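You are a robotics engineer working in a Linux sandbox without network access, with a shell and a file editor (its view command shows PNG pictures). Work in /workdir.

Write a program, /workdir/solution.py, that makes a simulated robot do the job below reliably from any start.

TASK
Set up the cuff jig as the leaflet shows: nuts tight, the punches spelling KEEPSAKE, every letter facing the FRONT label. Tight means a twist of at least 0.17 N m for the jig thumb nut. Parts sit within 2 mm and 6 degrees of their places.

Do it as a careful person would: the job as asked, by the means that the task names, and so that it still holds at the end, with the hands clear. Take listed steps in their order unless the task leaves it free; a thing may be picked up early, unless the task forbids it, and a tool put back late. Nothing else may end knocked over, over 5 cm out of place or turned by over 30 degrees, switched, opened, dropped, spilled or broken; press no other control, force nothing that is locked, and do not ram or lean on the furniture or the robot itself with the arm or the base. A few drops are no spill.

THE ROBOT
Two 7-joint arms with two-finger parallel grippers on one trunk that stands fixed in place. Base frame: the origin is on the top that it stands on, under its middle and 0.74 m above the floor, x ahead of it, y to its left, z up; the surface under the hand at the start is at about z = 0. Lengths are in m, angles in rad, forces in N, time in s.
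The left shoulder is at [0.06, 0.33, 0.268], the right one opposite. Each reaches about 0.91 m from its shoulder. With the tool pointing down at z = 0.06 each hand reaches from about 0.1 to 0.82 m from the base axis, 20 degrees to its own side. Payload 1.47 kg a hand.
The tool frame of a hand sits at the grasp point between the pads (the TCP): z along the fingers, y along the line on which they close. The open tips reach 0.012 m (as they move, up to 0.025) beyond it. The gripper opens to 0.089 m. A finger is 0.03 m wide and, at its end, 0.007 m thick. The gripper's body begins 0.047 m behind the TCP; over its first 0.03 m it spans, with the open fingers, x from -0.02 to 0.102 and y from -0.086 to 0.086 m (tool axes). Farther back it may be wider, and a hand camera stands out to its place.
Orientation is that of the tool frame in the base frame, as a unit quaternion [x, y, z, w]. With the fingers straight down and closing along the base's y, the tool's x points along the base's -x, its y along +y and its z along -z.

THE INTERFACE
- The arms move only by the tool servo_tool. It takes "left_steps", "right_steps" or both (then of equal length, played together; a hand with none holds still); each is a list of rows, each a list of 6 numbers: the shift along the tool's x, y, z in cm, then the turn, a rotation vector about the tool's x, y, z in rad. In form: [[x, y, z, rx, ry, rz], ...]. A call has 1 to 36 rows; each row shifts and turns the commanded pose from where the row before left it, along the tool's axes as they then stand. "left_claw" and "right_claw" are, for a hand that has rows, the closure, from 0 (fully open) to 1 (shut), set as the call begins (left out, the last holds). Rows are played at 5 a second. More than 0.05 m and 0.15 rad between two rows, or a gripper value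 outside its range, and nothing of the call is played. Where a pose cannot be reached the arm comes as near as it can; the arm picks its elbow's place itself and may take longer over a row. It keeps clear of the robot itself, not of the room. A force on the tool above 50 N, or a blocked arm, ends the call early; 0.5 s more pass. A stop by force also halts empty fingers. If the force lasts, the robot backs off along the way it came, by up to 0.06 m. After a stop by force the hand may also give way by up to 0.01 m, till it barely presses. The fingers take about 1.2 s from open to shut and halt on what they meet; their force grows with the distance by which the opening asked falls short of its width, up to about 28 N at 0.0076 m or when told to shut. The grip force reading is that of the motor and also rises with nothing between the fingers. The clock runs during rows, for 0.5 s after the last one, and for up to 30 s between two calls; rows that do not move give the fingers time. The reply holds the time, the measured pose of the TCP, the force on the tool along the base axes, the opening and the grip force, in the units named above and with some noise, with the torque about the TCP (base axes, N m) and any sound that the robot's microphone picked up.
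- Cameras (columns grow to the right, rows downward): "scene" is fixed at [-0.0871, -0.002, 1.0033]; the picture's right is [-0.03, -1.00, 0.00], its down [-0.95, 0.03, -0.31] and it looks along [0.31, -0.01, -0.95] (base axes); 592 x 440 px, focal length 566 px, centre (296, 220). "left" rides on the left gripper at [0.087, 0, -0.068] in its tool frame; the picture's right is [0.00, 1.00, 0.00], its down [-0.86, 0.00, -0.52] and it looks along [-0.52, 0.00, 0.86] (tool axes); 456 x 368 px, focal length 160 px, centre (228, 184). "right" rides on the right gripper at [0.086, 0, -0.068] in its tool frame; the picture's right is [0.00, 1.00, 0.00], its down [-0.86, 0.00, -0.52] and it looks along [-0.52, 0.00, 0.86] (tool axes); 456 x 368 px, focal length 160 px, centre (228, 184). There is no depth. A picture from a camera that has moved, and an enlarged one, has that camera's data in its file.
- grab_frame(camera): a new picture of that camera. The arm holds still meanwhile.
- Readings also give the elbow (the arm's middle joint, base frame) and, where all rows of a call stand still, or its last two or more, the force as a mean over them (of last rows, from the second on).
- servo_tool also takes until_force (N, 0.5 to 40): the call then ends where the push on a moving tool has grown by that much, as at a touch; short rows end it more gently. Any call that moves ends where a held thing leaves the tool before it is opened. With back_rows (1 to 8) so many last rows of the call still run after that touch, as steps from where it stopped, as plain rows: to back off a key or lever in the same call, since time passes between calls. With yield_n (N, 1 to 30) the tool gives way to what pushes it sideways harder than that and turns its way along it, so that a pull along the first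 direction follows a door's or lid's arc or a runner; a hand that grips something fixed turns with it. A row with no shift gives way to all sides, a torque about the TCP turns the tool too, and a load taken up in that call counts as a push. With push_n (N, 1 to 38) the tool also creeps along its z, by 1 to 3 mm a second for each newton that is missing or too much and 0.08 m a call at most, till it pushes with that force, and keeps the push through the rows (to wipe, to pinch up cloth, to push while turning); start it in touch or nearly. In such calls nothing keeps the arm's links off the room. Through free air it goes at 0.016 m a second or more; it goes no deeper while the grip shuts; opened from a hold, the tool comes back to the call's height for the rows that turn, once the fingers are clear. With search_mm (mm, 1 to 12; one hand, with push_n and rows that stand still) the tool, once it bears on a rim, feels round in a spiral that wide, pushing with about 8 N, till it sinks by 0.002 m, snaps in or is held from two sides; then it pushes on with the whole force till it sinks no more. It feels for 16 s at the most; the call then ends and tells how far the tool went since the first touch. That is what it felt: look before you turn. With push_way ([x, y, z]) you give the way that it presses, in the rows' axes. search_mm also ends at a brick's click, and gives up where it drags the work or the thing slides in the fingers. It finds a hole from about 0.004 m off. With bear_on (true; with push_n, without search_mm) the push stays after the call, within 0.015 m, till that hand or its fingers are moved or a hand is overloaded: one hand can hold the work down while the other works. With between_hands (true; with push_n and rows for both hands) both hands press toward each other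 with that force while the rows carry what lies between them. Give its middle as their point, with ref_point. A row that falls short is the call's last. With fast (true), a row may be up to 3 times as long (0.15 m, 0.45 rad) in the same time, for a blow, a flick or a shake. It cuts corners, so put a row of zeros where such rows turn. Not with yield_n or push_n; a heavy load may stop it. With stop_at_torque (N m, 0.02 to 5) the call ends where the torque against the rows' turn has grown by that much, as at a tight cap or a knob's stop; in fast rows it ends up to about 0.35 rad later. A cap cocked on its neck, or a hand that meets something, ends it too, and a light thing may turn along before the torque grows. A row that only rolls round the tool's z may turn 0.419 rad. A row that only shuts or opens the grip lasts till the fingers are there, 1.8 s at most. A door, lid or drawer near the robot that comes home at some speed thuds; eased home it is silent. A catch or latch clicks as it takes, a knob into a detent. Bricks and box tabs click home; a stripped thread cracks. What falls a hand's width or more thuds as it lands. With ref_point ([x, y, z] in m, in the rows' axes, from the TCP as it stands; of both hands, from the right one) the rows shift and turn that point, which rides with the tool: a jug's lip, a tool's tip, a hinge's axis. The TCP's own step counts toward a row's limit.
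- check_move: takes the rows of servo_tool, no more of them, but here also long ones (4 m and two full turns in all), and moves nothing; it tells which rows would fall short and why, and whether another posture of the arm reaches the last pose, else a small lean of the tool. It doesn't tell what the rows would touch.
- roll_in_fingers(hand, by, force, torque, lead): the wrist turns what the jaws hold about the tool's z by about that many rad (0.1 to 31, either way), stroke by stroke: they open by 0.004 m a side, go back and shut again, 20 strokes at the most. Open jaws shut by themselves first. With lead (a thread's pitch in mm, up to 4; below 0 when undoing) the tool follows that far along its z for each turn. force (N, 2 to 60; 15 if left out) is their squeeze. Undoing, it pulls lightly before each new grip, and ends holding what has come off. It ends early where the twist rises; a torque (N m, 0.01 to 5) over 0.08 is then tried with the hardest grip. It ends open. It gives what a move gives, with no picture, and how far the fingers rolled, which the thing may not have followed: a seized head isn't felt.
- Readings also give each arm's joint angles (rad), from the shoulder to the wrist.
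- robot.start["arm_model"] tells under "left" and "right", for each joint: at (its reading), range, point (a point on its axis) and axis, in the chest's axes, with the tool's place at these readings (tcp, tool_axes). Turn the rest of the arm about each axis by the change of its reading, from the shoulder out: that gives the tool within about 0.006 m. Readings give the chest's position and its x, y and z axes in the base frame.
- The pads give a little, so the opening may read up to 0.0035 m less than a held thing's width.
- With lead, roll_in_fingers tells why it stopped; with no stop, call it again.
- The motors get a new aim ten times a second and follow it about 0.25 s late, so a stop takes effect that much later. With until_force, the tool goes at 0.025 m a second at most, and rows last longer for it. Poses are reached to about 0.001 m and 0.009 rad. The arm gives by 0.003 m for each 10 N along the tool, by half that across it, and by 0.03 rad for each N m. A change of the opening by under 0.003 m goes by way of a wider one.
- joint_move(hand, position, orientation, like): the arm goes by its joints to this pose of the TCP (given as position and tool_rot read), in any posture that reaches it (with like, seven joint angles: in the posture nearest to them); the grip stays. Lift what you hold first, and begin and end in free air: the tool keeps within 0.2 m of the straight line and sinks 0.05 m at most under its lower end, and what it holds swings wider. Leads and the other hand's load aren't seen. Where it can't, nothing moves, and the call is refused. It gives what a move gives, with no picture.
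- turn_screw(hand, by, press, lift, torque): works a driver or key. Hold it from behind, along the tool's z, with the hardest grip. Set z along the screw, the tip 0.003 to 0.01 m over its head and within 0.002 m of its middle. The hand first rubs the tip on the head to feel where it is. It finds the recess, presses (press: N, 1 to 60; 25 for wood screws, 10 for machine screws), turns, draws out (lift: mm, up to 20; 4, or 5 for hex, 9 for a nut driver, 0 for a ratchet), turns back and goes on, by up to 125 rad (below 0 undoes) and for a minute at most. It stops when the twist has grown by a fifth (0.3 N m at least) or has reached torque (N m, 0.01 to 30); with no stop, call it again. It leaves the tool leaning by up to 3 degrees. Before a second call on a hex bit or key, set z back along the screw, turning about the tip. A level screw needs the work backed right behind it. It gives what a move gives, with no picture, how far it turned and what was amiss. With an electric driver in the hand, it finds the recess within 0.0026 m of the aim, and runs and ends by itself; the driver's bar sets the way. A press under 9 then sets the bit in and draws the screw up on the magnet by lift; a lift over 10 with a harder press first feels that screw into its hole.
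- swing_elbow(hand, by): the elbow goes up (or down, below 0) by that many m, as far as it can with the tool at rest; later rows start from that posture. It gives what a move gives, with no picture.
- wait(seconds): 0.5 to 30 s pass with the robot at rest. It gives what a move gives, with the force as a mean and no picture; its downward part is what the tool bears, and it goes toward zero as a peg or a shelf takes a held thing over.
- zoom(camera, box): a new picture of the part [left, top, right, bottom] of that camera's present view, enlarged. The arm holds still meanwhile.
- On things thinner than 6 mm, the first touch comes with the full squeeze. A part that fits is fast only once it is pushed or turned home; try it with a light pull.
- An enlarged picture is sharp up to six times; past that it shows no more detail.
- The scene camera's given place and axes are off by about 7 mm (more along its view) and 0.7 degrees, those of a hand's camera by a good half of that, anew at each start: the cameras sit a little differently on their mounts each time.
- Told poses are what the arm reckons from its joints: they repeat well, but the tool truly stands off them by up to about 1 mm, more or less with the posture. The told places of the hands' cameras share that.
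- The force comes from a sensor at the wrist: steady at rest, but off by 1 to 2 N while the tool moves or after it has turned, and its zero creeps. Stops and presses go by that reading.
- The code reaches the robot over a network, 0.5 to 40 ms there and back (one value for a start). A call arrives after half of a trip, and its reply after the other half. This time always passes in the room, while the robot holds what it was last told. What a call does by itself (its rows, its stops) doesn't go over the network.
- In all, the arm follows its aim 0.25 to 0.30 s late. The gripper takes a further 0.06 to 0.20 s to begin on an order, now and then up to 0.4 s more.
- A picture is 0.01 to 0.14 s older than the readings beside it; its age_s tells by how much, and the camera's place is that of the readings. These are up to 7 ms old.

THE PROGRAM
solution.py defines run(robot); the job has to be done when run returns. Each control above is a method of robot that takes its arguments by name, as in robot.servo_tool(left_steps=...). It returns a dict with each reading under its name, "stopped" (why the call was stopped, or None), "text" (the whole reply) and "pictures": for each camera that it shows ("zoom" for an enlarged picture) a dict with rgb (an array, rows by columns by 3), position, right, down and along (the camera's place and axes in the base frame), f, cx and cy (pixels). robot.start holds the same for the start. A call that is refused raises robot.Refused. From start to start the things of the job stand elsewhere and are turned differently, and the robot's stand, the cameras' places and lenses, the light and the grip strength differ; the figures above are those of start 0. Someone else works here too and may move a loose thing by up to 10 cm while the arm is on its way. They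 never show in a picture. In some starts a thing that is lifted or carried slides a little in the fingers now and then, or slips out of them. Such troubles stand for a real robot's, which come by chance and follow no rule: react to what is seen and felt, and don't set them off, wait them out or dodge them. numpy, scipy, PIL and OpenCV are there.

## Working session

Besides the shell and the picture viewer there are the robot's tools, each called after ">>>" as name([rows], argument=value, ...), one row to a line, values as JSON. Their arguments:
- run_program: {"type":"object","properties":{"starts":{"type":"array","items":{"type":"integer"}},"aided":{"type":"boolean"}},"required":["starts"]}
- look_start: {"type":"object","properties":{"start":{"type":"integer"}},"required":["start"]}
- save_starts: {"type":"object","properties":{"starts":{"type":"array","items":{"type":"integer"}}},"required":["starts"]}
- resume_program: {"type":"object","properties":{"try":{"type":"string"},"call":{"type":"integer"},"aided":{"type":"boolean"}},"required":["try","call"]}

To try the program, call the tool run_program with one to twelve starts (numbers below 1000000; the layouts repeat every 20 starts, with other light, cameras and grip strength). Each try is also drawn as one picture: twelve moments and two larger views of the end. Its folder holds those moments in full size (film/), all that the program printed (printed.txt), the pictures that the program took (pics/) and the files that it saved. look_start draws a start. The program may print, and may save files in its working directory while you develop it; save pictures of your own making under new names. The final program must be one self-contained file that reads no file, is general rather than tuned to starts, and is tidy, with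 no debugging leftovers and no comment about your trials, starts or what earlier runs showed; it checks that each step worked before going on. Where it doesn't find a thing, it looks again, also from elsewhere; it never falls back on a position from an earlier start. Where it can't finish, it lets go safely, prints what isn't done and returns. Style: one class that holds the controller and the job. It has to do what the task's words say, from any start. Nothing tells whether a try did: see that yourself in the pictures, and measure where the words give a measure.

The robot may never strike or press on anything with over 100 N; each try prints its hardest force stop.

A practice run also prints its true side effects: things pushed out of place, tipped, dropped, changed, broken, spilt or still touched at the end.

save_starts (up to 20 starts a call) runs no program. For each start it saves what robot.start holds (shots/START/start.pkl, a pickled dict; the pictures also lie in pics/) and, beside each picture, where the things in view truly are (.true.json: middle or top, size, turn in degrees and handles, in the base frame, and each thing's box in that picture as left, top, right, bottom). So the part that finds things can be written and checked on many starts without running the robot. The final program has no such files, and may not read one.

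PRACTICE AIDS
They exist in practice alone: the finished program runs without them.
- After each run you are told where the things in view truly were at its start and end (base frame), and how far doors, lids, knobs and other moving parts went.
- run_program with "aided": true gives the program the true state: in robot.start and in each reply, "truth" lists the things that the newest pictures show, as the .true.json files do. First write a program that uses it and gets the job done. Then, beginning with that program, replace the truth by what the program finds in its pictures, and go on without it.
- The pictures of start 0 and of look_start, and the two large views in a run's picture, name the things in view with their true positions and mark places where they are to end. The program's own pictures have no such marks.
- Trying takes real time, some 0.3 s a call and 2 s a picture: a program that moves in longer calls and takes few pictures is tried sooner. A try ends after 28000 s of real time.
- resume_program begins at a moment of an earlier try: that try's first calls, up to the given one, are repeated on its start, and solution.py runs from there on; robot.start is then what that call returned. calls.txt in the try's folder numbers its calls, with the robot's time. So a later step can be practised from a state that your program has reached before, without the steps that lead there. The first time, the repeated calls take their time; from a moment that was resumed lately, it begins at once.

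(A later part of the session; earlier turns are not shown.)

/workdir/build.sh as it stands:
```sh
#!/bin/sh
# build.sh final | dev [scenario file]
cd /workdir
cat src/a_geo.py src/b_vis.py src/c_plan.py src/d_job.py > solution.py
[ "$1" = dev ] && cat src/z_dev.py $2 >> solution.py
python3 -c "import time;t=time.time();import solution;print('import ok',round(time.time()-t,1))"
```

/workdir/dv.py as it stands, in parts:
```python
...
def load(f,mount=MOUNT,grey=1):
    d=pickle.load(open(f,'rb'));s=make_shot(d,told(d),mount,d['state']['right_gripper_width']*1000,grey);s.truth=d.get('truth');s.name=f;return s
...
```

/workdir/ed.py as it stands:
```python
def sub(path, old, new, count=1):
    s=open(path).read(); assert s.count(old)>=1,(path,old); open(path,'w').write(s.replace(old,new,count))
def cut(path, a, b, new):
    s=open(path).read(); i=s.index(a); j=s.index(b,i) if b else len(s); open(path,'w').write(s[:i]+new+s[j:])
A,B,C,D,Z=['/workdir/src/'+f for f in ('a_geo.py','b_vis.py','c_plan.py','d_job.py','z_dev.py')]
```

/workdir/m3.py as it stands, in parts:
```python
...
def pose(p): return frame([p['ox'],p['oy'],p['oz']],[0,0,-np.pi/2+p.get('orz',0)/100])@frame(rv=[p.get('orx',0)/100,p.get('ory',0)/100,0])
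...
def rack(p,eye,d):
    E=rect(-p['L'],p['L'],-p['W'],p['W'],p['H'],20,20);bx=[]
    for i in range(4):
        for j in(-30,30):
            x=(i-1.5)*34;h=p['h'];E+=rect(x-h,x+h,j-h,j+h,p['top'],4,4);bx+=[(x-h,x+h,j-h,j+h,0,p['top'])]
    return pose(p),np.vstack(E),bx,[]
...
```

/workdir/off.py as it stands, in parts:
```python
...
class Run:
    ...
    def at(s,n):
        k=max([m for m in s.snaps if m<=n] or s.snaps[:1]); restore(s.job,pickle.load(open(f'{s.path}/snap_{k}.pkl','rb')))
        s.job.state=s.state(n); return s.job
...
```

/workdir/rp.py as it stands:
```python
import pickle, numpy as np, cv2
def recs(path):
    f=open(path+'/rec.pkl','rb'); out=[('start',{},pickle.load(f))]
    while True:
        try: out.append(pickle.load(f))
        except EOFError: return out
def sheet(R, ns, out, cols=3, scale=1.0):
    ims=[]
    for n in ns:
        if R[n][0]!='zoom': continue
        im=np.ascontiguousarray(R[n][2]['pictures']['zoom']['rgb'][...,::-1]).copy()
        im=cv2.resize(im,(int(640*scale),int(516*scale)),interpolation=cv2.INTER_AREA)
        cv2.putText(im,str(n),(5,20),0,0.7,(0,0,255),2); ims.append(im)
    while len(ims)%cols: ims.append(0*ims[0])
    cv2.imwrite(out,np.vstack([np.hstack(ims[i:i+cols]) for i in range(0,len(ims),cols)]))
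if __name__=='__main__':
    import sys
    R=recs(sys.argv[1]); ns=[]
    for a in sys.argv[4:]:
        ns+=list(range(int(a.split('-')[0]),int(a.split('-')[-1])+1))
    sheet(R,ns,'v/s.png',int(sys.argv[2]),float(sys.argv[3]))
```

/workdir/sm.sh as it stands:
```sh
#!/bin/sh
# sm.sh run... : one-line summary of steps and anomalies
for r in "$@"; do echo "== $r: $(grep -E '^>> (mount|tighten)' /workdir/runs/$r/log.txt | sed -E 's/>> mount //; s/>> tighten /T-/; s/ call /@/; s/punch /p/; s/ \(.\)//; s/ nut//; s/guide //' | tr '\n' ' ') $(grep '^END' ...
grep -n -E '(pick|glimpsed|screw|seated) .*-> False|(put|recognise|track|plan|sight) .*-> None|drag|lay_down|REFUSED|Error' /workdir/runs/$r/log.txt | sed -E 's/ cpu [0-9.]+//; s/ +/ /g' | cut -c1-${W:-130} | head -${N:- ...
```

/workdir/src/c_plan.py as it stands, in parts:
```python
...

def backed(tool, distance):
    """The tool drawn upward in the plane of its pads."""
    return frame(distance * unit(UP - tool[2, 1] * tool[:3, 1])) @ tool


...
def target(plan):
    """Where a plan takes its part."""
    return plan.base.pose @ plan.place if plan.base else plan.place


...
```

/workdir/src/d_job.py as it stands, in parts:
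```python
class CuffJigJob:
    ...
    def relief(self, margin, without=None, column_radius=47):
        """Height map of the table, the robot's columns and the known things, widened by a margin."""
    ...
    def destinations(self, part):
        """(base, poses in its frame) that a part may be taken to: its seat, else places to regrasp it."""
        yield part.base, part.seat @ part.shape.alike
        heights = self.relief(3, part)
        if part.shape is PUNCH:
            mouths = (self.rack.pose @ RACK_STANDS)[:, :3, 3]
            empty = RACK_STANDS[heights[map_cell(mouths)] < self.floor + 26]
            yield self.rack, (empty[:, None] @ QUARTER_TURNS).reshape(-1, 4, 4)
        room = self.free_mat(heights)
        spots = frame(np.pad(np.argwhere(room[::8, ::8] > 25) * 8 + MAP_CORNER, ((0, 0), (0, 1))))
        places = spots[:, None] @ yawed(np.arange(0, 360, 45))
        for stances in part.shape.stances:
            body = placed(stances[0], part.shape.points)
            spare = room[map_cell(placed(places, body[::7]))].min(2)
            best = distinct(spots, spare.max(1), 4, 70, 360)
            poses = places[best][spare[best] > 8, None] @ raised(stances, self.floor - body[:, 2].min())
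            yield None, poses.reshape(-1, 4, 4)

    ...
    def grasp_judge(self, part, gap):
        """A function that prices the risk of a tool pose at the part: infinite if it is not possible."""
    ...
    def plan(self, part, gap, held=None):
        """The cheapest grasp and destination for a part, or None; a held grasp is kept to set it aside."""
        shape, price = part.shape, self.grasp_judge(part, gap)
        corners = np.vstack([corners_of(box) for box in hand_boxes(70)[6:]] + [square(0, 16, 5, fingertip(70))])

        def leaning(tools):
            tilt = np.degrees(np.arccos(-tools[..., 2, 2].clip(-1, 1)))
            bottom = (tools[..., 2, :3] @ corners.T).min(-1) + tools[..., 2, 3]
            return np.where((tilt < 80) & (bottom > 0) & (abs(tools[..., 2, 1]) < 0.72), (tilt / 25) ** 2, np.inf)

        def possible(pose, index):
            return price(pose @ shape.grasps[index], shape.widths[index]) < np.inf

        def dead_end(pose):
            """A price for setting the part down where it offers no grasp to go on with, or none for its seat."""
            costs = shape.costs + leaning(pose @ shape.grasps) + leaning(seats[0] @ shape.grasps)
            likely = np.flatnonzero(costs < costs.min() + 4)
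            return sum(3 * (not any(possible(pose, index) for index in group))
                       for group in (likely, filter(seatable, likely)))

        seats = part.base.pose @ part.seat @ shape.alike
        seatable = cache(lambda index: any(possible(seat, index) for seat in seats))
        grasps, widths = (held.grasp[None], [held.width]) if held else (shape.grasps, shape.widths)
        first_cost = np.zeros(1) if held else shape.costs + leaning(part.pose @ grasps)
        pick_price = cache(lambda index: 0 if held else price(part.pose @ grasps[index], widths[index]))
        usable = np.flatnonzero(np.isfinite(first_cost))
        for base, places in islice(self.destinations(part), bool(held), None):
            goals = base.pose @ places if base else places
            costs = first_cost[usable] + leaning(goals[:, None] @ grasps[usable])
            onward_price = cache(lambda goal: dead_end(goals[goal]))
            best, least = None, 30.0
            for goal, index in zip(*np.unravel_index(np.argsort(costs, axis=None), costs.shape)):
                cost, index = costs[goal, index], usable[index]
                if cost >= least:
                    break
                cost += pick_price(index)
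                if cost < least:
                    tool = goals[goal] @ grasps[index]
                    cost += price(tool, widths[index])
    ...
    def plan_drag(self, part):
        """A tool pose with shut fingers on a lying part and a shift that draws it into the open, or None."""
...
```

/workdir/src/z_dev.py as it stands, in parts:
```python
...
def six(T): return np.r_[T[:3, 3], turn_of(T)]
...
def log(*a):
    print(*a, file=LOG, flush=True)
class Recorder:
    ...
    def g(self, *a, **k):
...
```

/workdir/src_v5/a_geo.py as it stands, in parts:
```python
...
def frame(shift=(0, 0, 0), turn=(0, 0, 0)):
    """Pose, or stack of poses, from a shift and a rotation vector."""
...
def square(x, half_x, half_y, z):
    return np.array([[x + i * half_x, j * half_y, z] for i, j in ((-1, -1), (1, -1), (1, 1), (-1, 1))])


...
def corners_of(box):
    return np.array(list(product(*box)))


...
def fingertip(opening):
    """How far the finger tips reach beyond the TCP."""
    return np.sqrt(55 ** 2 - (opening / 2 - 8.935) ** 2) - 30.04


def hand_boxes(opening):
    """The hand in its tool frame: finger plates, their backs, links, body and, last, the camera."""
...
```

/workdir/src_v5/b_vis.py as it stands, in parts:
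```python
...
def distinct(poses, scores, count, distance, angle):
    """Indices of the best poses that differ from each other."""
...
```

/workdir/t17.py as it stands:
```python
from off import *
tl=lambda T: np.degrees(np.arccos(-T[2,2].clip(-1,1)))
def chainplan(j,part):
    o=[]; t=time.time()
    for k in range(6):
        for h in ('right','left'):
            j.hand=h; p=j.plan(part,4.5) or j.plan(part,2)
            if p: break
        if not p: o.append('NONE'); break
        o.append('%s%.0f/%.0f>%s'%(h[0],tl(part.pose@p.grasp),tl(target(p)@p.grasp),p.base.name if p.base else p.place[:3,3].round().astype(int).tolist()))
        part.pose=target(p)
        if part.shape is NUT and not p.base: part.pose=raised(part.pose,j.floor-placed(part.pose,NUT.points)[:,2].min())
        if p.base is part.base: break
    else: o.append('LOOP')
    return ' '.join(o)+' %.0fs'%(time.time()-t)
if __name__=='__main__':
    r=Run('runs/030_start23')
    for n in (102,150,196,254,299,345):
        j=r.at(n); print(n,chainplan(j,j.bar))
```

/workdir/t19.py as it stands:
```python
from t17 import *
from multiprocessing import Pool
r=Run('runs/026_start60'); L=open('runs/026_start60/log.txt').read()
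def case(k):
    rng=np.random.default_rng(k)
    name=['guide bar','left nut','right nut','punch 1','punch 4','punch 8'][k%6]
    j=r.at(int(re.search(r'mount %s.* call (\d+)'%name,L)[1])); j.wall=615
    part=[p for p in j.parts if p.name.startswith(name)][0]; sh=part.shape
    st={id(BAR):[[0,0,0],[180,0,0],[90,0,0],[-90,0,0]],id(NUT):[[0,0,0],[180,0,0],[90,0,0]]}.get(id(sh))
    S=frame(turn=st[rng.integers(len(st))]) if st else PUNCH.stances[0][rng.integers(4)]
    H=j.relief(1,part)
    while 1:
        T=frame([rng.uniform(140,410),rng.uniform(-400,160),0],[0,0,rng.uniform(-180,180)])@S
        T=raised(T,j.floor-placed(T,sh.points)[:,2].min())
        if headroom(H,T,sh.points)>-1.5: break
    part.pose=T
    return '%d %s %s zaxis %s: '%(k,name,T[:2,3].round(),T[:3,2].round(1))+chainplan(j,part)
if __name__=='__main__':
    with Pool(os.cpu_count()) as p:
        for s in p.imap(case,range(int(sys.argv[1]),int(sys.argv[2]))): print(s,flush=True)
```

```bash
cd /workdir && cat > t18.py <<'E'
import t19
from t19 import *
def dbg(j,part):
    j.hand='right'; p=j.plan(part,4.5) or j.plan(part,2); part.pose=target(p); print(part.pose.round(2)[:3], j.floor)
    price=j.grasp_judge(part,4.5); sh=part.shape
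    tight,wide=j.relief(1,part),j.relief(7,part,76)
    racks=j.rack.pose@list(j.destinations(part))[1][1]; print(racks[:,:3,3].round()[::4].tolist())
    n=0
    for i,(gr,w,c) in enumerate(zip(sh.grasps,sh.widths,sh.costs)):
        T=part.pose@gr
        if tl(T)<80 and tl(racks[0]@gr)<80 and abs(T[2,1])<.7 and price(T,w)<np.inf and n<14:
            n+=1; print(six(gr),round(tl(T)),round(c,1),round(price(T,w),1),[round(float(price(s@gr,w)),1) for s in racks])
    return ''
t19.chainplan=dbg
for k in map(int,sys.argv[1:]): print(case(k))
E
python3 t18.py 21 94
```

```text
[[ -0.    -0.     1.   348.  ]
 [  0.    -1.    -0.    54.  ]
 [  1.     0.     0.    12.82]] 7.918734539292995
[[200.0, 45.0, 47.0]]
[  22.7    -0.     20.73 -142.8     0.    109.58] 15 0.8 1 [inf, inf, inf, inf]
[  23.49   -0.     31.29 -142.8     0.    109.58] 15 1.0 0 [inf, inf, inf, inf]
[  26.08   -0.     21.63 -142.8     0.    109.58] 15 1.3 0 [inf, inf, inf, inf]
[  25.91   -0.     31.94 -142.8     0.    109.58] 15 2.5 0 [inf, inf, inf, inf]
[  28.49   -0.     22.28 -142.8     0.    109.58] 15 2.8 0 [inf, inf, inf, inf]
[  23.32   -0.     41.6  -142.8     0.    109.58] 15 2.8 1 [inf, inf, inf, inf]
[  26.06   -0.     28.5  -155.88    0.     90.  ] 30 1.3 0 [inf, inf, inf, inf]
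[  28.23   -0.     29.75 -155.88    0.     90.  ] 30 2.8 0 [inf, inf, inf, inf]
[  22.7    -0.      5.73 -142.8     0.    109.58] 15 1.4 1 [inf, inf, inf, inf]
[  23.49   -0.     16.29 -142.8     0.    109.58] 15 1.6 0 [inf, inf, inf, inf]
[  26.08   -0.      6.63 -142.8     0.    109.58] 15 1.9 0 [inf, inf, inf, inf]
[  25.91   -0.     16.94 -142.8     0.    109.58] 15 3.1 0 [inf, inf, inf, inf]
[  28.49   -0.      7.28 -142.8     0.    109.58] 15 3.4 0 [inf, inf, inf, inf]
[  23.32   -0.     26.6  -142.8     0.    109.58] 15 3.4 1 [inf, inf, inf, inf]
21 punch 1 [310. 149.] zaxis [-0.5 -0.9  0. ]: 
[[ -0.71   0.    -0.71 348.  ]
 [ -0.71  -0.     0.71  54.  ]
 [  0.     1.     0.    12.82]] 7.918734539292995
[[200.0, 79.0, 47.0], [260.0, 79.0, 47.0], [200.0, 45.0, 47.0], [260.0, 45.0, 47.0]]
[  0.    22.7   20.73  80.18  80.18 -61.52] 15 0.8 1 [inf, inf, inf, inf, inf, inf, inf, inf, inf, inf, inf, inf, inf, inf, inf, inf]
[  0.    23.49  31.29  80.18  80.18 -61.52] 15 1.0 0 [inf, inf, inf, inf, inf, inf, inf, inf, inf, inf, inf, inf, inf, inf, inf, inf]
[  0.    26.08  21.63  80.18  80.18 -61.52] 15 1.3 0 [inf, inf, inf, inf, inf, inf, inf, inf, inf, inf, inf, inf, inf, inf, inf, inf]
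[  0.    25.91  31.94  80.18  80.18 -61.52] 15 2.5 0 [inf, inf, inf, inf, inf, inf, inf, inf, inf, inf, inf, inf, inf, inf, inf, inf]
[  0.    28.49  22.28  80.18  80.18 -61.52] 15 2.8 0 [inf, inf, inf, inf, inf, inf, inf, inf, inf, inf, inf, inf, inf, inf, inf, inf]
[  0.    23.32  41.6   80.18  80.18 -61.52] 15 2.8 1 [inf, inf, inf, inf, inf, inf, inf, inf, inf, inf, inf, inf, inf, inf, inf, inf]
[  0.    22.7    5.73  80.18  80.18 -61.52] 15 1.4 1 [inf, inf, inf, inf, inf, inf, inf, inf, inf, inf, inf, inf, inf, inf, inf, inf]
[  0.    23.49  16.29  80.18  80.18 -61.52] 15 1.6 0 [inf, inf, inf, inf, inf, inf, inf, inf, inf, inf, inf, inf, inf, inf, inf, inf]
[  0.    26.08   6.63  80.18  80.18 -61.52] 15 1.9 0 [inf, inf, inf, inf, inf, inf, inf, inf, inf, inf, inf, inf, inf, inf, inf, inf]
[  0.    25.91  16.94  80.18  80.18 -61.52] 15 3.1 0 [inf, inf, inf, inf, inf, inf, inf, inf, inf, inf, inf, inf, inf, inf, inf, inf]
[  0.    28.49   7.28  80.18  80.18 -61.52] 15 3.4 0 [inf, inf, inf, inf, inf, inf, inf, inf, inf, inf, inf, inf, inf, inf, inf, inf]
[  0.    23.32  26.6   80.18  80.18 -61.52] 15 3.4 1 [inf, inf, inf, inf, inf, inf, inf, inf, inf, inf, inf, inf, inf, inf, inf, inf]
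[  0.    22.7   -9.27  80.18  80.18 -61.52] 15 2.3 1 [inf, inf, inf, inf, inf, inf, inf, inf, inf, inf, inf, inf, inf, inf, inf, inf]
[  0.    23.49   1.29  80.18  80.18 -61.52] 15 2.5 0 [inf, inf, inf, inf, inf, inf, inf, inf, inf, inf, inf, inf, inf, inf, inf, inf]
94 punch 4 [353.   4.] zaxis [-0.3  1.   0. ]: 
```

```bash
cd /workdir && cat > e1.py <<'E'
from ed import *
cut(D,'''        def dead_end(pose):''','''            best, least = None, 30.0''','''        def dead_end(pose):
            """Whether the part, set down at a pose, would have no room for any grasp that takes it on to a holder."""
            costs = shape.costs + leaning(pose @ shape.grasps) + leaning(holders[0] @ shape.grasps)
            likely = np.flatnonzero(costs < costs.min() + 4)
            return len(likely) and not any(suits_holder(index) and possible(pose, index) for index in likely)

        grasps, widths = (held.grasp[None], [held.width]) if held else (shape.grasps, shape.widths)
        first_cost = np.zeros(1) if held else shape.costs + leaning(part.pose @ grasps)
        pick_price = cache(lambda index: 0 if held else price(part.pose @ grasps[index], widths[index]))
        suits_holder = cache(lambda index: any(possible(holder, index) for holder in holders))
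        usable, holders = np.flatnonzero(np.isfinite(first_cost)), []
        for base, places in self.destinations(part):
            goals = base.pose @ places if base else places
            holders += list(goals) if base else []
            if held and base is part.base:
                continue
            costs = first_cost[usable] + leaning(goals[:, None] @ grasps[usable])
            onward_price = cache(lambda goal: dead_end(goals[goal]) * (5 if held else 30))
''')
E
python3 e1.py; OMP_NUM_THREADS=1 OPENBLAS_NUM_THREADS=1 timeout 570 python3 t19.py 0 120 > /tmp/a.txt; wc -l /tmp/a.txt; grep -E 'LOOP|NONE|>.*>.*>.*>' /tmp/a.txt; grep -o '[0-9]*s$' /tmp/a.txt | sort -n | tail -5
```

```text
120 /tmp/a.txt
11 punch 8 [275. -63.] zaxis [-0.2  1.   0. ]: NONE 1s
38 right nut [207.   3.] zaxis [0. 0. 1.]: NONE 9s
46 punch 4 [ 161. -247.] zaxis [ 0.7 -0.7  0. ]: NONE 1s
63 punch 1 [ 408. -290.] zaxis [ 0. -1.  0.]: NONE 1s
81 punch 1 [ 260. -118.] zaxis [-0.2 -1.   0. ]: NONE 1s
83 punch 8 [ 233. -261.] zaxis [0.6 0.8 0. ]: NONE 1s
92 right nut [150.  80.] zaxis [-0.  0. -1.]: r0/0>[364, -298, 15] r0/0>[348, 126, 15] r60/33>[276, -114, 27] r0/0>[276, -114, 27] r47/45>jig 12s
98 right nut [ 370. -360.] zaxis [-0. -0. -1.]: r0/0>[348, 126, 15] r60/33>[276, -114, 27] r0/0>[276, -114, 27] r47/45>jig 12s
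106 punch 4 [ 151. -331.] zaxis [-0.2 -1.   0. ]: NONE 2s
110 right nut [278.  -1.] zaxis [ 0. -0. -1.]: r60/30>[276, -114, 27] r0/0>[364, -298, 27] r0/0>[364, -298, 20] r45/45>jig 14s
9s
12s
12s
12s
14s
```

```bash
cd /workdir && python3 - <<'E'
from ed import *
sub('t17.py',"""            if p: break
""","""            if p: break
            d=j.plan_drag(part)
            if d: break
        if not p and d:
            o.append(h[0]+'drag%s'%d[1][:2].round()); part.pose=frame(d[1])@part.pose; continue
""")
E
OMP_NUM_THREADS=1 OPENBLAS_NUM_THREADS=1 python3 - <<'E'
import sys; sys.path.insert(0,'/workdir')
from t19 import *
with Pool(2) as p:
    for s in p.imap(case,[11,38,46,63,81,83,106]): print(s)
E
python3 t17.py;  OMP_NUM_THREADS=1 OPENBLAS_NUM_THREADS=1 timeout 400 python3 t19.py 120 260 > /tmp/a.txt; wc -l /tmp/a.txt; grep -E 'LOOP|NONE|>.*>.*>.*>' /tmp/a.txt
```

```text
11 punch 8 [275. -63.] zaxis [-0.2  1.   0. ]: rdrag[35.  0.] r45/45>rack r0/0>guide bar 3s
38 right nut [207.   3.] zaxis [0. 0. 1.]: NONE 12s
46 punch 4 [ 161. -247.] zaxis [ 0.7 -0.7  0. ]: NONE 9s
63 punch 1 [ 408. -290.] zaxis [ 0. -1.  0.]: rdrag[ 4. 35.] rdrag[-4. 35.] rdrag[ 4. 35.] rdrag[-4. 35.] rdrag[ 4. 35.] rdrag[-4. 35.] LOOP 5s
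81 punch 1 [ 260. -118.] zaxis [-0.2 -1.   0. ]: rdrag[35.  0.] r0/0>[348, 54, 13] r45/45>guide bar 2s
83 punch 8 [ 233. -261.] zaxis [0.6 0.8 0. ]: ldrag[35.  0.] r30/60>rack r0/0>guide bar 14s
106 punch 4 [ 151. -331.] zaxis [-0.2 -1.   0. ]: NONE 8s
102 r5/0>[380, 46, 18] r30/60>[292, -234, 114] r75/15>jig 4s
150 r30/60>[292, -234, 114] r75/15>jig 3s
196 r75/15>jig 1s
254 r30/60>[348, 118, 114] r75/15>jig 2s
299 r0/0>[316, -306, 114] r75/15>jig 2s
345 r0/0>[276, -130, 114] r75/15>jig 3s
140 /tmp/a.txt
123 punch 1 [ 155. -277.] zaxis [-0.9  0.4  0. ]: NONE 8s
135 punch 1 [ 200. -297.] zaxis [0.5 0.8 0. ]: l15/15>[276, -122, 13] r0/0>[348, 54, 13] r45/45>rack r0/0>guide bar 9s
136 punch 4 [ 159. -335.] zaxis [-0.7 -0.7  0. ]: NONE 8s
158 right nut [350. -67.] zaxis [ 0. -0. -1.]: r0/0>[348, 126, 15] r60/33>[276, -114, 27] r0/0>[276, -114, 27] r47/45>jig 13s
164 right nut [ 149. -343.] zaxis [-0.  0. -1.]: r30/30>[364, -298, 15] r0/0>[348, 126, 15] r60/33>[276, -114, 27] r0/0>[276, -114, 27] r47/45>jig 14s
188 right nut [334.  69.] zaxis [ 0. -0. -1.]: r0/0>[364, -298, 15] r0/0>[348, 126, 15] r60/33>[276, -114, 27] r0/0>[276, -114, 27] r47/45>jig 14s
206 right nut [ 381. -340.] zaxis [ 0.  0. -1.]: r0/0>[348, 126, 15] r60/33>[276, -114, 27] r0/0>[276, -114, 27] r47/45>jig 13s
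218 right nut [301.  47.] zaxis [ 0. -0. -1.]: r0/0>[364, -298, 15] r0/0>[348, 126, 15] r60/33>[276, -114, 27] r0/0>[276, -114, 27] r47/45>jig 14s
237 punch 1 [ 163. -284.] zaxis [1.  0.2 0. ]: NONE 9s
248 right nut [ 337. -375.] zaxis [ 0.  0. -1.]: r0/0>[348, 126, 15] r60/33>[276, -114, 27] r0/0>[276, -114, 27] r47/45>jig 13s
```

```bash
cd /workdir && python3 - <<'E'
import json,glob
for k in range(20):
    d=json.load(open(glob.glob(f'shots/{k}/pics/*scene*.true.json')[0])); d=d if isinstance(d,list) else d['things']
    print(k,[(t['name'].split()[-1],t['tilt'],t['centre']) for t in d if t.get('tilt',0)>8],end='; ')
E
cat > t20.py <<'E'
from t17 import *
from multiprocessing import Pool
import types
new=CuffJigJob
src=open('/workdir/src_v5/d_job.py').read(); g=dict(globals()); exec(src,g); old=g['CuffJigJob']
def one(d):
    r=Run(d); L=open(d+'/log.txt').read(); out=[]
    c=[1000*np.array(t['centre']) for t in r.R[0][2]['truth'] if 'leaflet' in t['name']][0]
    for name,n in re.findall(r'>> mount (.*) call (\d+)',L):
        j=r.at(int(n)); j.wall=c[0]+65; part=[p for p in j.parts if p.name==name][0]
        if part.pose is None: continue
        j.hand='right'; o=[]
        for K in (old,new):
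            j.__class__=K; p=j.plan(part,4.5) or j.plan(part,2)
            o.append(p and '%.0f/%.0f g%s %s'%(tl(part.pose@p.grasp),tl(target(p)@p.grasp),p.gap,p.base.name if p.base else p.place[:3,3].round()))
        if o[0]!=o[1] or not o[1]: out.append((name,n,part.pose[:3,3].round().tolist(),o))
    return d[5:],out
if __name__=='__main__':
    with Pool(2) as p:
        for s in p.imap(one,sorted(sum([glob.glob('runs/'+a) for a in sys.argv[1:]],[]))):
            if s[1]: print(*s,flush=True)
E
echo; OMP_NUM_THREADS=1 OPENBLAS_NUM_THREADS=1 timeout 560 python3 t20.py '022*' '023*' '026*'
```

```text
0 []; 1 []; 2 []; 3 [('bar', 180, [0.438, -0.333, 0.01])]; 4 []; 5 [('bar', 20, [0.355, -0.317, 0.022])]; 6 []; 7 []; 8 []; 9 []; 10 [('bar', 28, [0.359, -0.37, 0.023])]; 11 []; 12 []; 13 []; 14 []; 15 []; 16 []; 17 [('bar', 10, [0.337, -0.428, 0.017])]; 18 []; 19 []; 
022_start23 [('guide bar', '107', [439.0, -333.0, 9.0], ['5/90 g4.5 [ 284. -226.  114.]', '5/0 g4.5 [380.  46.  18.]'])]
022_start43 [('guide bar', '137', [439.0, -332.0, 9.0], ['5/90 g4.5 [ 300. -242.  113.]', '5/0 g4.5 [388. -82.  17.]'])]
022_start47 [('punch 7 (K)', '1461', [314.0, -125.0, 13.0], ['1/0 g4.5 [348. 110.  12.]', '1/0 g4.5 [348.  62.  12.]']), ('punch 7 (K)', '1545', [297.0, 73.0, 13.0], [None, None])]
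023_start47 [('right nut', '359', [349.0, 30.0, 14.0], ['60/33 g4.5 [ 316. -306.   26.]', '60/33 g4.5 [348.  86.  26.]']), ('right nut', '392', [348.0, 79.0, 14.0], ['60/33 g4.5 [364.  -2.  26.]', '60/33 g4.5 [ 324. -306.   26.]']), ('right nut', '422', [348.0, 71.0, 14.0], ['60/33 g4.5 [ 316. -306.   26.]', '60/33 g4.5 [ 324. -306.   26.]']), ('right nut', '453', [356.0, 6.0, 14.0], ['30/60 g4.5 [364.  -2.  26.]', '0/0 g4.5 [348. 110.  14.]']), ('right nut', '486', [348.0, 70.0, 14.0], ['60/33 g4.5 [ 316. -306.   26.]', '60/33 g4.5 [ 324. -306.   26.]']), ('right nut', '519', [348.0, 30.0, 14.0], ['0/0 g4.5 [356.   6.  14.]', '0/0 g4.5 [348.  70.  14.]']), ('right nut', '552', [355.0, 7.0, 14.0], ['30/60 g4.5 [364.  -2.  26.]', '0/0 g4.5 [348.  30.  14.]'])]
026_start63 [('guide bar', '107', [439.0, -333.0, 9.0], ['5/90 g4.5 [ 308. -314.  114.]', '5/0 g4.5 [ 268. -122.   18.]'])]
```

```bash
cd /workdir && cat > e1.py <<'E'
from ed import *
sub(C,'''def backed(tool, distance):''','''def leaning(tools):
    """The cost of each tool pose's lean: infinite if it is too much or puts the hand into the table."""
    corners = np.vstack([corners_of(box) for box in hand_boxes(70)[6:]] + [square(0, 16, 5, fingertip(70))])
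    tilt = np.degrees(np.arccos(-tools[..., 2, 2].clip(-1, 1)))
    bottom = (tools[..., 2, :3] @ corners.T).min(-1) + tools[..., 2, 3]
    return np.where((tilt < 80) & (bottom > 0) & (abs(tools[..., 2, 1]) < 0.72), (tilt / 25) ** 2, np.inf)


def dead_end_test(shape, price, holders):
    """A test of a pose: the grasps that would take the part from there to any of the holders have no room."""
    def possible(pose, index):
        return price(pose @ shape.grasps[index], shape.widths[index]) < np.inf

    @cache
    def suits_holder(index):
        return any(possible(holder, index) for holder in holders)

    def test(pose):
        costs = shape.costs + leaning(pose @ shape.grasps) + leaning(holders[0] @ shape.grasps)
        likely = np.flatnonzero(costs < costs.min() + 4)
        return len(likely) > 0 and not any(suits_holder(index) and possible(pose, index) for index in likely)
    return test


def backed(tool, distance):''')
cut(D,'''        corners = np.vstack([corners_of(box) for box in hand_boxes(70)''','''            best, least = None, 30.0''','''        grasps, widths = (held.grasp[None], [held.width]) if held else (shape.grasps, shape.widths)
        first_cost = np.zeros(1) if held else shape.costs + leaning(part.pose @ grasps)
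        pick_price = cache(lambda index: 0 if held else price(part.pose @ grasps[index], widths[index]))
        usable, holders = np.flatnonzero(np.isfinite(first_cost)), []
        for base, places in self.destinations(part):
            goals = base.pose @ places if base else places
            holders += list(goals) if base else []
            if held and base is part.base:
                continue
            dead_end = dead_end_test(shape, price, holders)
            penalty = np.inf if not (base or held) and dead_end(part.pose) else 5
            onward_price = cache(lambda goal: penalty if dead_end(goals[goal]) else 0)
            costs = first_cost[usable] + leaning(goals[:, None] @ grasps[usable])
''')
E
python3 e1.py; sed -n '/def plan(self/,/def plan_drag/p' src/d_job.py; python3 t17.py;  OMP_NUM_THREADS=1 OPENBLAS_NUM_THREADS=1 timeout 540 python3 t19.py 60 260 > /tmp/a.txt; wc -l /tmp/a.txt; grep -E 'LOOP|NONE|>.*>.*>.*>' /tmp/a.txt
```

```text
    def plan(self, part, gap, held=None):
        """The cheapest grasp and destination for a part, or None; a held grasp is kept to set it aside."""
        shape, price = part.shape, self.grasp_judge(part, gap)
        grasps, widths = (held.grasp[None], [held.width]) if held else (shape.grasps, shape.widths)
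        first_cost = np.zeros(1) if held else shape.costs + leaning(part.pose @ grasps)
        pick_price = cache(lambda index: 0 if held else price(part.pose @ grasps[index], widths[index]))
        usable, holders = np.flatnonzero(np.isfinite(first_cost)), []
        for base, places in self.destinations(part):
            goals = base.pose @ places if base else places
            holders += list(goals) if base else []
            if held and base is part.base:
                continue
            dead_end = dead_end_test(shape, price, holders)
            penalty = np.inf if not (base or held) and dead_end(part.pose) else 5
            onward_price = cache(lambda goal: penalty if dead_end(goals[goal]) else 0)
            costs = first_cost[usable] + leaning(goals[:, None] @ grasps[usable])
            best, least = None, 30.0
            for goal, index in zip(*np.unravel_index(np.argsort(costs, axis=None), costs.shape)):
                cost, index = costs[goal, index], usable[index]
                if cost >= least:
                    break
                cost += pick_price(index)
                if cost < least:
                    tool = goals[goal] @ grasps[index]
                    cost += price(tool, widths[index])
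                if cost < least and not base:
                    cost += onward_price(goal)
                if cost < least:
                    view = placed(raised(goals[goal], shape.entry + 4), corners_of(shape.bounds))
                    cost += 3 * screened(view, (raised(tool, shape.entry) @ MOUNT)[:3, 3], self.scene(part)).mean()
                if cost < least:
                    best = Record(grasp=grasps[index], width=widths[index], gap=gap, base=base, place=places[goal])
                    least = cost
            if best:
                return best
        return None

    def plan_drag(self, part):
102 r5/0>[380, 46, 18] r30/60>[292, -234, 114] r75/15>jig 4s
150 r30/60>[292, -234, 114] r75/15>jig 4s
196 r75/15>jig 1s
254 r30/60>[348, 118, 114] r75/15>jig 4s
299 r0/0>[316, -306, 114] r75/15>jig 3s
345 r0/0>[276, -130, 114] r75/15>jig 4s
200 /tmp/a.txt
63 punch 1 [ 408. -290.] zaxis [ 0. -1.  0.]: rdrag[ 4. 35.] rdrag[-4. 35.] rdrag[ 4. 35.] rdrag[-4. 35.] rdrag[ 4. 35.] rdrag[-4. 35.] LOOP 15s
92 right nut [150.  80.] zaxis [-0.  0. -1.]: r0/0>[364, -298, 15] r0/0>[348, 126, 15] r60/33>[276, -114, 27] r0/0>[276, -114, 27] r47/45>jig 23s
98 right nut [ 370. -360.] zaxis [-0. -0. -1.]: r0/0>[348, 126, 15] r60/33>[276, -114, 27] r0/0>[276, -114, 27] r47/45>jig 19s
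106 punch 4 [ 151. -331.] zaxis [-0.2 -1.   0. ]: NONE 12s
110 right nut [278.  -1.] zaxis [ 0. -0. -1.]: r60/30>[276, -114, 27] r0/0>[364, -298, 27] r0/0>[364, -298, 20] r45/45>jig 23s
123 punch 1 [ 155. -277.] zaxis [-0.9  0.4  0. ]: NONE 11s
135 punch 1 [ 200. -297.] zaxis [0.5 0.8 0. ]: l15/15>[276, -122, 13] r0/0>[348, 54, 13] r45/45>rack r0/0>guide bar 11s
136 punch 4 [ 159. -335.] zaxis [-0.7 -0.7  0. ]: NONE 14s
158 right nut [350. -67.] zaxis [ 0. -0. -1.]: r0/0>[348, 126, 15] r60/33>[276, -114, 27] r0/0>[276, -114, 27] r47/45>jig 20s
164 right nut [ 149. -343.] zaxis [-0.  0. -1.]: r30/30>[364, -298, 15] r0/0>[348, 126, 15] r60/33>[276, -114, 27] r0/0>[276, -114, 27] r47/45>jig 27s
188 right nut [334.  69.] zaxis [ 0. -0. -1.]: r0/0>[364, -298, 15] r0/0>[348, 126, 15] r60/33>[276, -114, 27] r0/0>[276, -114, 27] r47/45>jig 21s
206 right nut [ 381. -340.] zaxis [ 0.  0. -1.]: r0/0>[348, 126, 15] r60/33>[276, -114, 27] r0/0>[276, -114, 27] r47/45>jig 20s
218 right nut [301.  47.] zaxis [ 0. -0. -1.]: r0/0>[364, -298, 15] r0/0>[348, 126, 15] r60/33>[276, -114, 27] r0/0>[276, -114, 27] r47/45>jig 23s
237 punch 1 [ 163. -284.] zaxis [1.  0.2 0. ]: NONE 7s
248 right nut [ 337. -375.] zaxis [ 0.  0. -1.]: r0/0>[348, 126, 15] r60/33>[276, -114, 27] r0/0>[276, -114, 27] r47/45>jig 19s
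```

```bash
cd /workdir && cat > e1.py <<'E'
from ed import *
sub(D,'''            costs = first_cost[usable] + leaning(goals[:, None] @ grasps[usable])
''','''            costs = np.array([first_cost[usable] + leaning(goal @ grasps[usable]) for goal in goals])
''')
sub(D,'''            if held and base is part.base:
''','''            if held and base is part.base or not len(goals):
''')
sub(D,'distinct(spots, spare.max(1), 4, 70, 360)','distinct(spots, spare.max(1), 8, 50, 360)')
E
python3 e1.py; python3 t17.py;  OMP_NUM_THREADS=1 OPENBLAS_NUM_THREADS=1 timeout 540 python3 t19.py 60 260 > /tmp/a.txt; wc -l /tmp/a.txt; grep -E 'LOOP|NONE|>.*>.*>.*>' /tmp/a.txt; grep -E '^(92|98|110|158|164|188) ' /tmp/a.txt;  grep -o '[0-9]*s$' /tmp/a.txt | sort -n | tail -3
```

```text
102 r5/0>[276, -130, 18] r30/60>[292, -354, 114] r75/15>jig 2s
150 r30/60>[308, -250, 114] r75/15>jig 1s
196 r75/15>jig 0s
254 r30/60>[276, -34, 114] r75/15>jig 1s
299 r0/0>[308, -250, 114] r75/15>jig 1s
345 r0/0>[308, -250, 114] r75/15>jig 2s
200 /tmp/a.txt
63 punch 1 [ 408. -290.] zaxis [ 0. -1.  0.]: rdrag[ 4. 35.] rdrag[-4. 35.] rdrag[ 4. 35.] rdrag[-4. 35.] rdrag[ 4. 35.] rdrag[-4. 35.] LOOP 10s
98 right nut [ 370. -360.] zaxis [-0. -0. -1.]: r0/0>[348, 54, 15] r60/33>[276, -202, 27] r0/0>[364, -298, 20] r45/45>jig 19s
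106 punch 4 [ 151. -331.] zaxis [-0.2 -1.   0. ]: NONE 7s
123 punch 1 [ 155. -277.] zaxis [-0.9  0.4  0. ]: NONE 6s
135 punch 1 [ 200. -297.] zaxis [0.5 0.8 0. ]: l15/15>[276, -122, 13] r0/0>[364, 102, 13] r45/45>rack r0/0>guide bar 9s
136 punch 4 [ 159. -335.] zaxis [-0.7 -0.7  0. ]: NONE 8s
158 right nut [350. -67.] zaxis [ 0. -0. -1.]: r0/0>[348, 54, 15] r60/33>[276, -202, 27] r0/0>[364, -298, 20] r45/45>jig 26s
163 left nut [147. -82.] zaxis [ 0.  0. -1.]: r0/0>[348, 62, 15] r60/33>[276, -130, 27] r0/0>[348, 70, 27] r0/0>[364, -298, 20] r45/45>jig 13s
164 right nut [ 149. -343.] zaxis [-0.  0. -1.]: r30/30>[276, -194, 15] r0/0>[348, 110, 15] r60/33>[356, 6, 27] r45/45>jig 8s
188 right nut [334.  69.] zaxis [ 0. -0. -1.]: r0/0>[348, 54, 15] r60/33>[276, -202, 27] r0/0>[364, -298, 20] r45/45>jig 16s
206 right nut [ 381. -340.] zaxis [ 0.  0. -1.]: r0/0>[348, 54, 15] r60/33>[276, -202, 27] r0/0>[364, -298, 20] r45/45>jig 17s
230 right nut [ 383. -215.] zaxis [ 0.  0. -1.]: r60/33>[276, -202, 27] r15/15>[348, 118, 27] r0/0>[276, -34, 20] r45/45>jig 17s
237 punch 1 [ 163. -284.] zaxis [1.  0.2 0. ]: NONE 10s
248 right nut [ 337. -375.] zaxis [ 0.  0. -1.]: r0/0>[348, 54, 15] r60/33>[276, -202, 27] r0/0>[364, -298, 20] r45/45>jig 20s
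92 right nut [150.  80.] zaxis [-0.  0. -1.]: r0/0>[364, 6, 15] r60/33>[348, 62, 27] r45/45>jig 9s
98 right nut [ 370. -360.] zaxis [-0. -0. -1.]: r0/0>[348, 54, 15] r60/33>[276, -202, 27] r0/0>[364, -298, 20] r45/45>jig 19s
110 right nut [278.  -1.] zaxis [ 0. -0. -1.]: r60/30>[348, 118, 27] r45/45>jig 3s
158 right nut [350. -67.] zaxis [ 0. -0. -1.]: r0/0>[348, 54, 15] r60/33>[276, -202, 27] r0/0>[364, -298, 20] r45/45>jig 26s
164 right nut [ 149. -343.] zaxis [-0.  0. -1.]: r30/30>[276, -194, 15] r0/0>[348, 110, 15] r60/33>[356, 6, 27] r45/45>jig 8s
188 right nut [334.  69.] zaxis [ 0. -0. -1.]: r0/0>[348, 54, 15] r60/33>[276, -202, 27] r0/0>[364, -298, 20] r45/45>jig 16s
20s
25s
26s
```

```bash
cd /workdir && python3 - <<'E'
from ed import *
sub(D,'distinct(spots, spare.max(1), 8, 50, 360)','distinct(spots, spare.max(1), 4, 70, 360)')
E
./build.sh dev
```

```text
import ok 1.1
```

>>> run_program(starts=[23,81,47], aided=true)

```text
start 23: the program ran to its end; ended at 1645 s after 721 calls; force stops 0; side effects: none; picture: runs/031_start23/film.png
truly, at the start (base frame, m): copper cuff blank middle [0.335, -0.12, 0.021], turned -90.0 degrees; blue guide bar middle [0.438, -0.333, 0.01], turned -89.0 degrees; cuff punch middle [0.26, 0.113, 0.047], turned -90.0 degrees; cuff punch middle [0.2, 0.147, 0.047], turned -90.0 degrees; cuff punch middle [0.26, 0.045, 0.047], turned -90.0 degrees; cuff punch middle [0.2, 0.079, 0.047], turned -90.0 degrees; cuff punch middle [0.26, 0.147, 0.047], turned -90.0 degrees; cuff punch middle [0.2, 0.113, 0.047], turned -90.0 degrees; cuff punch middle [0.2, 0.045, 0.047], turned -90.0 degrees; cuff punch middle [0.26, 0.079, 0.047], turned -90.0 degrees; jig thumb nut middle [0.232, -0.266,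 0.015], turned -105.0 degrees; jig thumb nut middle [0.218, -0.345, 0.015], turned 103.0 degrees; cuff jig leaflet middle [0.546, -0.118, 0.133], turned -89.0 degrees; grey work board middle [0.275, -0.12, 0.015], turned -90.0 degrees; cuff jig middle [0.2, -0.12, 0.042], turned -90.0 degrees
truly, at the end (base frame, m): copper cuff blank middle [0.2, -0.119, 0.036], turned -90.0 degrees; blue guide bar middle [0.2, -0.12, 0.052], turned -90.0 degrees; cuff punch middle [0.2, -0.155, 0.072], turned -90.0 degrees; cuff punch middle [0.2, -0.169, 0.072], turned -90.0 degrees; cuff punch middle [0.201, -0.085, 0.072], turned -91.0 degrees; cuff punch middle [0.2, -0.113, 0.072], turned -90.0 degrees; cuff punch middle [0.2, -0.127, 0.072], turned -90.0 degrees; cuff punch middle [0.2, -0.141, 0.072], turned -90.0 degrees; cuff punch middle [0.2, -0.071, 0.072], turned -90.0 degrees; cuff punch middle [0.2, -0.099, 0.072], turned -90.0 degrees; jig thumb nut middle [0.2, -0.028, 0.069], turned 78.0 degrees; jig thumb nut middle [0.2, -0.212, 0.069], turned 112.0 degrees; cuff jig middle [0.2, -0.12, 0.042], turned -90.0 degrees; grey work board middle [0.275, -0.12, 0.015], turned -90.0 degrees; cuff jig leaflet middle [0.546, -0.118, 0.133], turned -89.0 degrees

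start 81: the program ran to its end; ended at 1959 s after 877 calls; force stops 0; side effects: none; picture: runs/031_start81/film.png
truly, at the start (base frame, m): copper cuff blank middle [0.335, -0.07, 0.021], turned -90.0 degrees; blue guide bar middle [0.39, -0.25, 0.026], turned -90.0 degrees; cuff punch middle [0.26, 0.163, 0.047], turned -90.0 degrees; cuff punch middle [0.2, 0.197, 0.047], turned -90.0 degrees; cuff punch middle [0.26, 0.095, 0.047], turned -90.0 degrees; cuff punch middle [0.2, 0.129, 0.047], turned -90.0 degrees; cuff punch middle [0.26, 0.197, 0.047], turned -90.0 degrees; cuff punch middle [0.2, 0.163, 0.047], turned -90.0 degrees; cuff punch middle [0.2, 0.095, 0.047], turned -90.0 degrees; cuff punch middle [0.26, 0.129, 0.047], turned -90.0 degrees; jig thumb nut middle [0.235, -0.24, 0.015], turned -90.0 degrees; jig thumb nut middle [0.235, -0.305, 0.015], turned -90.0 degrees; cuff jig leaflet middle [0.539, -0.059, 0.133], turned -89.0 degrees; grey work board middle [0.275, -0.07, 0.015], turned -90.0 degrees; cuff jig middle [0.2, -0.07, 0.042], turned -90.0 degrees
truly, at the end (base frame, m): blue guide bar middle [0.2, -0.071, 0.052], turned -90.0 degrees; cuff punch middle [0.2, -0.106, 0.072], turned -90.0 degrees; cuff punch middle [0.2, -0.12, 0.072], turned -90.0 degrees; cuff punch middle [0.2, -0.036, 0.072], turned -90.0 degrees; cuff punch middle [0.2, -0.064, 0.072], turned -90.0 degrees; cuff punch middle [0.2, -0.078, 0.072], turned -90.0 degrees; cuff punch middle [0.2, -0.092, 0.072], turned -90.0 degrees; cuff punch middle [0.2, -0.022, 0.072], turned -90.0 degrees; cuff punch middle [0.2, -0.05, 0.072], turned -90.0 degrees; jig thumb nut middle [0.201, -0.163, 0.069], turned -25.0 degrees; jig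 thumb nut middle [0.199, 0.021, 0.069], turned 2.0 degrees; cuff jig middle [0.2, -0.071, 0.042], turned -90.0 degrees; grey work board middle [0.275, -0.07, 0.015], turned -90.0 degrees; cuff jig leaflet middle [0.539, -0.059, 0.133], turned -89.0 degrees

start 47: the program ran to its end; ended at 1420 s after 584 calls; force stops 0; side effects: none; picture: runs/031_start47/film.png
truly, at the start (base frame, m): copper cuff blank middle [0.335, -0.12, 0.021], turned -90.0 degrees; blue guide bar middle [0.38, -0.408, 0.018], turned -2.0 degrees; cuff punch middle [0.26, 0.113, 0.047], turned -90.0 degrees; cuff punch middle [0.2, 0.147, 0.047], turned -90.0 degrees; cuff punch middle [0.26, 0.045, 0.047], turned -90.0 degrees; cuff punch middle [0.2, 0.079, 0.047], turned -90.0 degrees; cuff punch middle [0.26, 0.147, 0.047], turned -90.0 degrees; cuff punch middle [0.2, 0.113, 0.047], turned -90.0 degrees; cuff punch middle [0.2, 0.045, 0.047], turned -90.0 degrees; cuff punch middle [0.26, 0.079, 0.047], turned -90.0 degrees; jig thumb nut middle [0.245, -0.257, 0.015], turned -178.0 degrees; jig thumb nut middle [0.235, -0.355, 0.015], turned -90.0 degrees; cuff jig leaflet middle [0.544, -0.13, 0.133], turned -92.0 degrees; grey work board middle [0.275, -0.12, 0.015], turned -90.0 degrees; cuff jig middle [0.2, -0.12, 0.042], turned -90.0 degrees
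truly, at the end (base frame, m): copper cuff blank middle [0.199, -0.122, 0.036], turned -90.0 degrees; blue guide bar middle [0.199, -0.123, 0.052], turned 90.0 degrees; cuff punch middle [0.199, -0.158, 0.072], turned -90.0 degrees; cuff punch middle [0.199, -0.172, 0.072], turned -90.0 degrees; cuff punch middle [0.199, -0.088, 0.072], turned -90.0 degrees; cuff punch middle [0.199, -0.116, 0.072], turned -90.0 degrees; cuff punch middle [0.199, -0.13, 0.072], turned -90.0 degrees; cuff punch middle [0.199, -0.144, 0.072], turned -89.0 degrees; cuff punch middle [0.199, -0.073, 0.072], turned -90.0 degrees; cuff punch middle [0.199, -0.102, 0.072], turned -90.0 degrees; jig thumb nut middle [0.199, -0.03, 0.069], turned 27.0 degrees; jig thumb nut middle [0.2, -0.214, 0.069], turned -93.0 degrees; cuff jig middle [0.199, -0.122, 0.042], turned -90.0 degrees; grey work board middle [0.275, -0.12, 0.015], turned -90.0 degrees; cuff jig leaflet middle [0.544, -0.13, 0.133], turned -92.0 degrees
```

```bash
cd /workdir && ./sm.sh 031_start23 031_start81 031_start47; grep -l leant runs/03*/log.txt; cat t9.py; python3 t9.py 031 2>&1 | tail
```

```text
== 031_start23: blank@73 bar@109 bar@157 bar@203 bar@225 bar@247 bar@294 left@333 right@368 T-left@402 T-right@440 p1@482 p2@536 p3@553 p4@573 p5@591 p5@632 p6@650 p7@668 p8@686  END 1645.3 [] [np.True_, np.True_]
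210: seated guide bar -> False [-173.5 181.6 -33.9 -180. -0.4 0.1]
274: seated guide bar -> False [-142. 156. 61.9 -0.4 -90. -0.4]
277: pick guide bar -> False 
305: seated guide bar -> False [-142. 156.2 62.1 -0.3 -90. -0.3]
308: pick guide bar -> False 
336: seated guide bar -> False [-141.8 156.2 61.9 -0.6 -90. -0.6]
401: seated guide bar -> False [-173.4 179.9 -34.6 0. 0. 0. ]
747: glimpsed punch 1 (K) -> False 
891: put punch 5 (S) -> None 
894: seated punch 5 (S) -> False [-275.7 58.9 -42.9 0.4 0.2 0.2]
943: seated punch 5 (S) -> False [-277.6 59.6 -24. 0. -7.1 0.8]
== 031_start81: blank@73 bar@110 left@149 left@195 left@230 left@270 left@316 left@346 right@379 T-left@413 T-right@449 p1@488 p2@514 p2@554 p3@572 p3@612 p4@643 p5@661 p6@679 p6@720 p7@737 p7@778 p7@824 p8@842  END 1959.0 [] [np.True_, np.True_]
220: put left nut -> None 
269: seated left nut -> False [ 31.9 56.8 -60.2 45.7 174.1 0. ]
321: seated left nut -> False [298.6 107.5 -55.7 -2.4 -90. -2.4]
337: put left nut -> None 
379: seated left nut -> False [309.9 110.5 -60.2 0. -0. -40.9]
395: put left nut -> None 
444: seated left nut -> False [ 94. 83.2 -59.7 0. -0. 51.6]
451: track left nut -> None [0.0] 
452: pick left nut -> False 
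470: recognise left nut -> None 
484: seated left nut -> False [189.6 75.5 -59.8 0. -0. 128.2]
754: put punch 2 (E) -> None 
== 031_start47: blank@74 bar@111 bar@176 left@213 right@248 T-left@282 T-right@320 p1@361 p1@411 p2@430 p3@448 p4@466 p5@483 p6@514 p7@531 p8@549  END 1419.6 [] [np.True_, np.True_]
75: recognise right nut -> None 
164: put guide bar -> None 
232: seated guide bar -> False [288.9 178.9 -34.9 -0.2 0.2 87.4]
530: put punch 1 (K) -> None 
533: seated punch 1 (K) -> False [-50.8 4.9 -43.2 0.1 -0.1 -0.4]
550: recognise punch 1 (K) -> None [None, None, None, None, None, None, None, None, None, None, None, 0.92, 0.92, 0.92] 
573: seated punch 1 (K) -> False [-132.6 1.4 -16.5 0.1 -28.9 -1.4]
749: glimpsed punch 5 (S) -> False 
import sys,glob,numpy as np
from rp import recs
for d in sorted(sum([glob.glob('runs/'+a) for a in sys.argv[1:]],[])):
    R=recs(d); last={}; tw=[]; drops=0
    for n,(name,kw,out) in enumerate(R):
        if isinstance(out,str): continue
        for t in out.get('truth') or []: last[t['name']]=(n,t)
        if name=='roll_in_fingers' and out['stopped']: tw.append(out['stopped'][:70])
        drops+='left the tool' in (out.get('stopped') or '')
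    j=np.array(last['cuff jig'][1]['centre']); n,b=last['copper cuff blank']; g=last['blue guide bar'][1]
    print(d[5:], 'blank@%d/%d'%(n,len(R)), (1000*(np.array(b['centre'])-j)).round(), b['tilt'], 'bar tilt',g['tilt'],'nut tilt',last['jig thumb nut'][1]['tilt'],'drops',drops, len(tw))
print(tw); print([o['text'] for nme,k,o in R if nme=='roll_in_fingers'][-1][:420])
Traceback (most recent call last):
  File "/workdir/t9.py", line 12, in <module>
    print(tw); print([o['text'] for nme,k,o in R if nme=='roll_in_fingers'][-1][:420])
          ^^
NameError: name 'tw' is not defined
```

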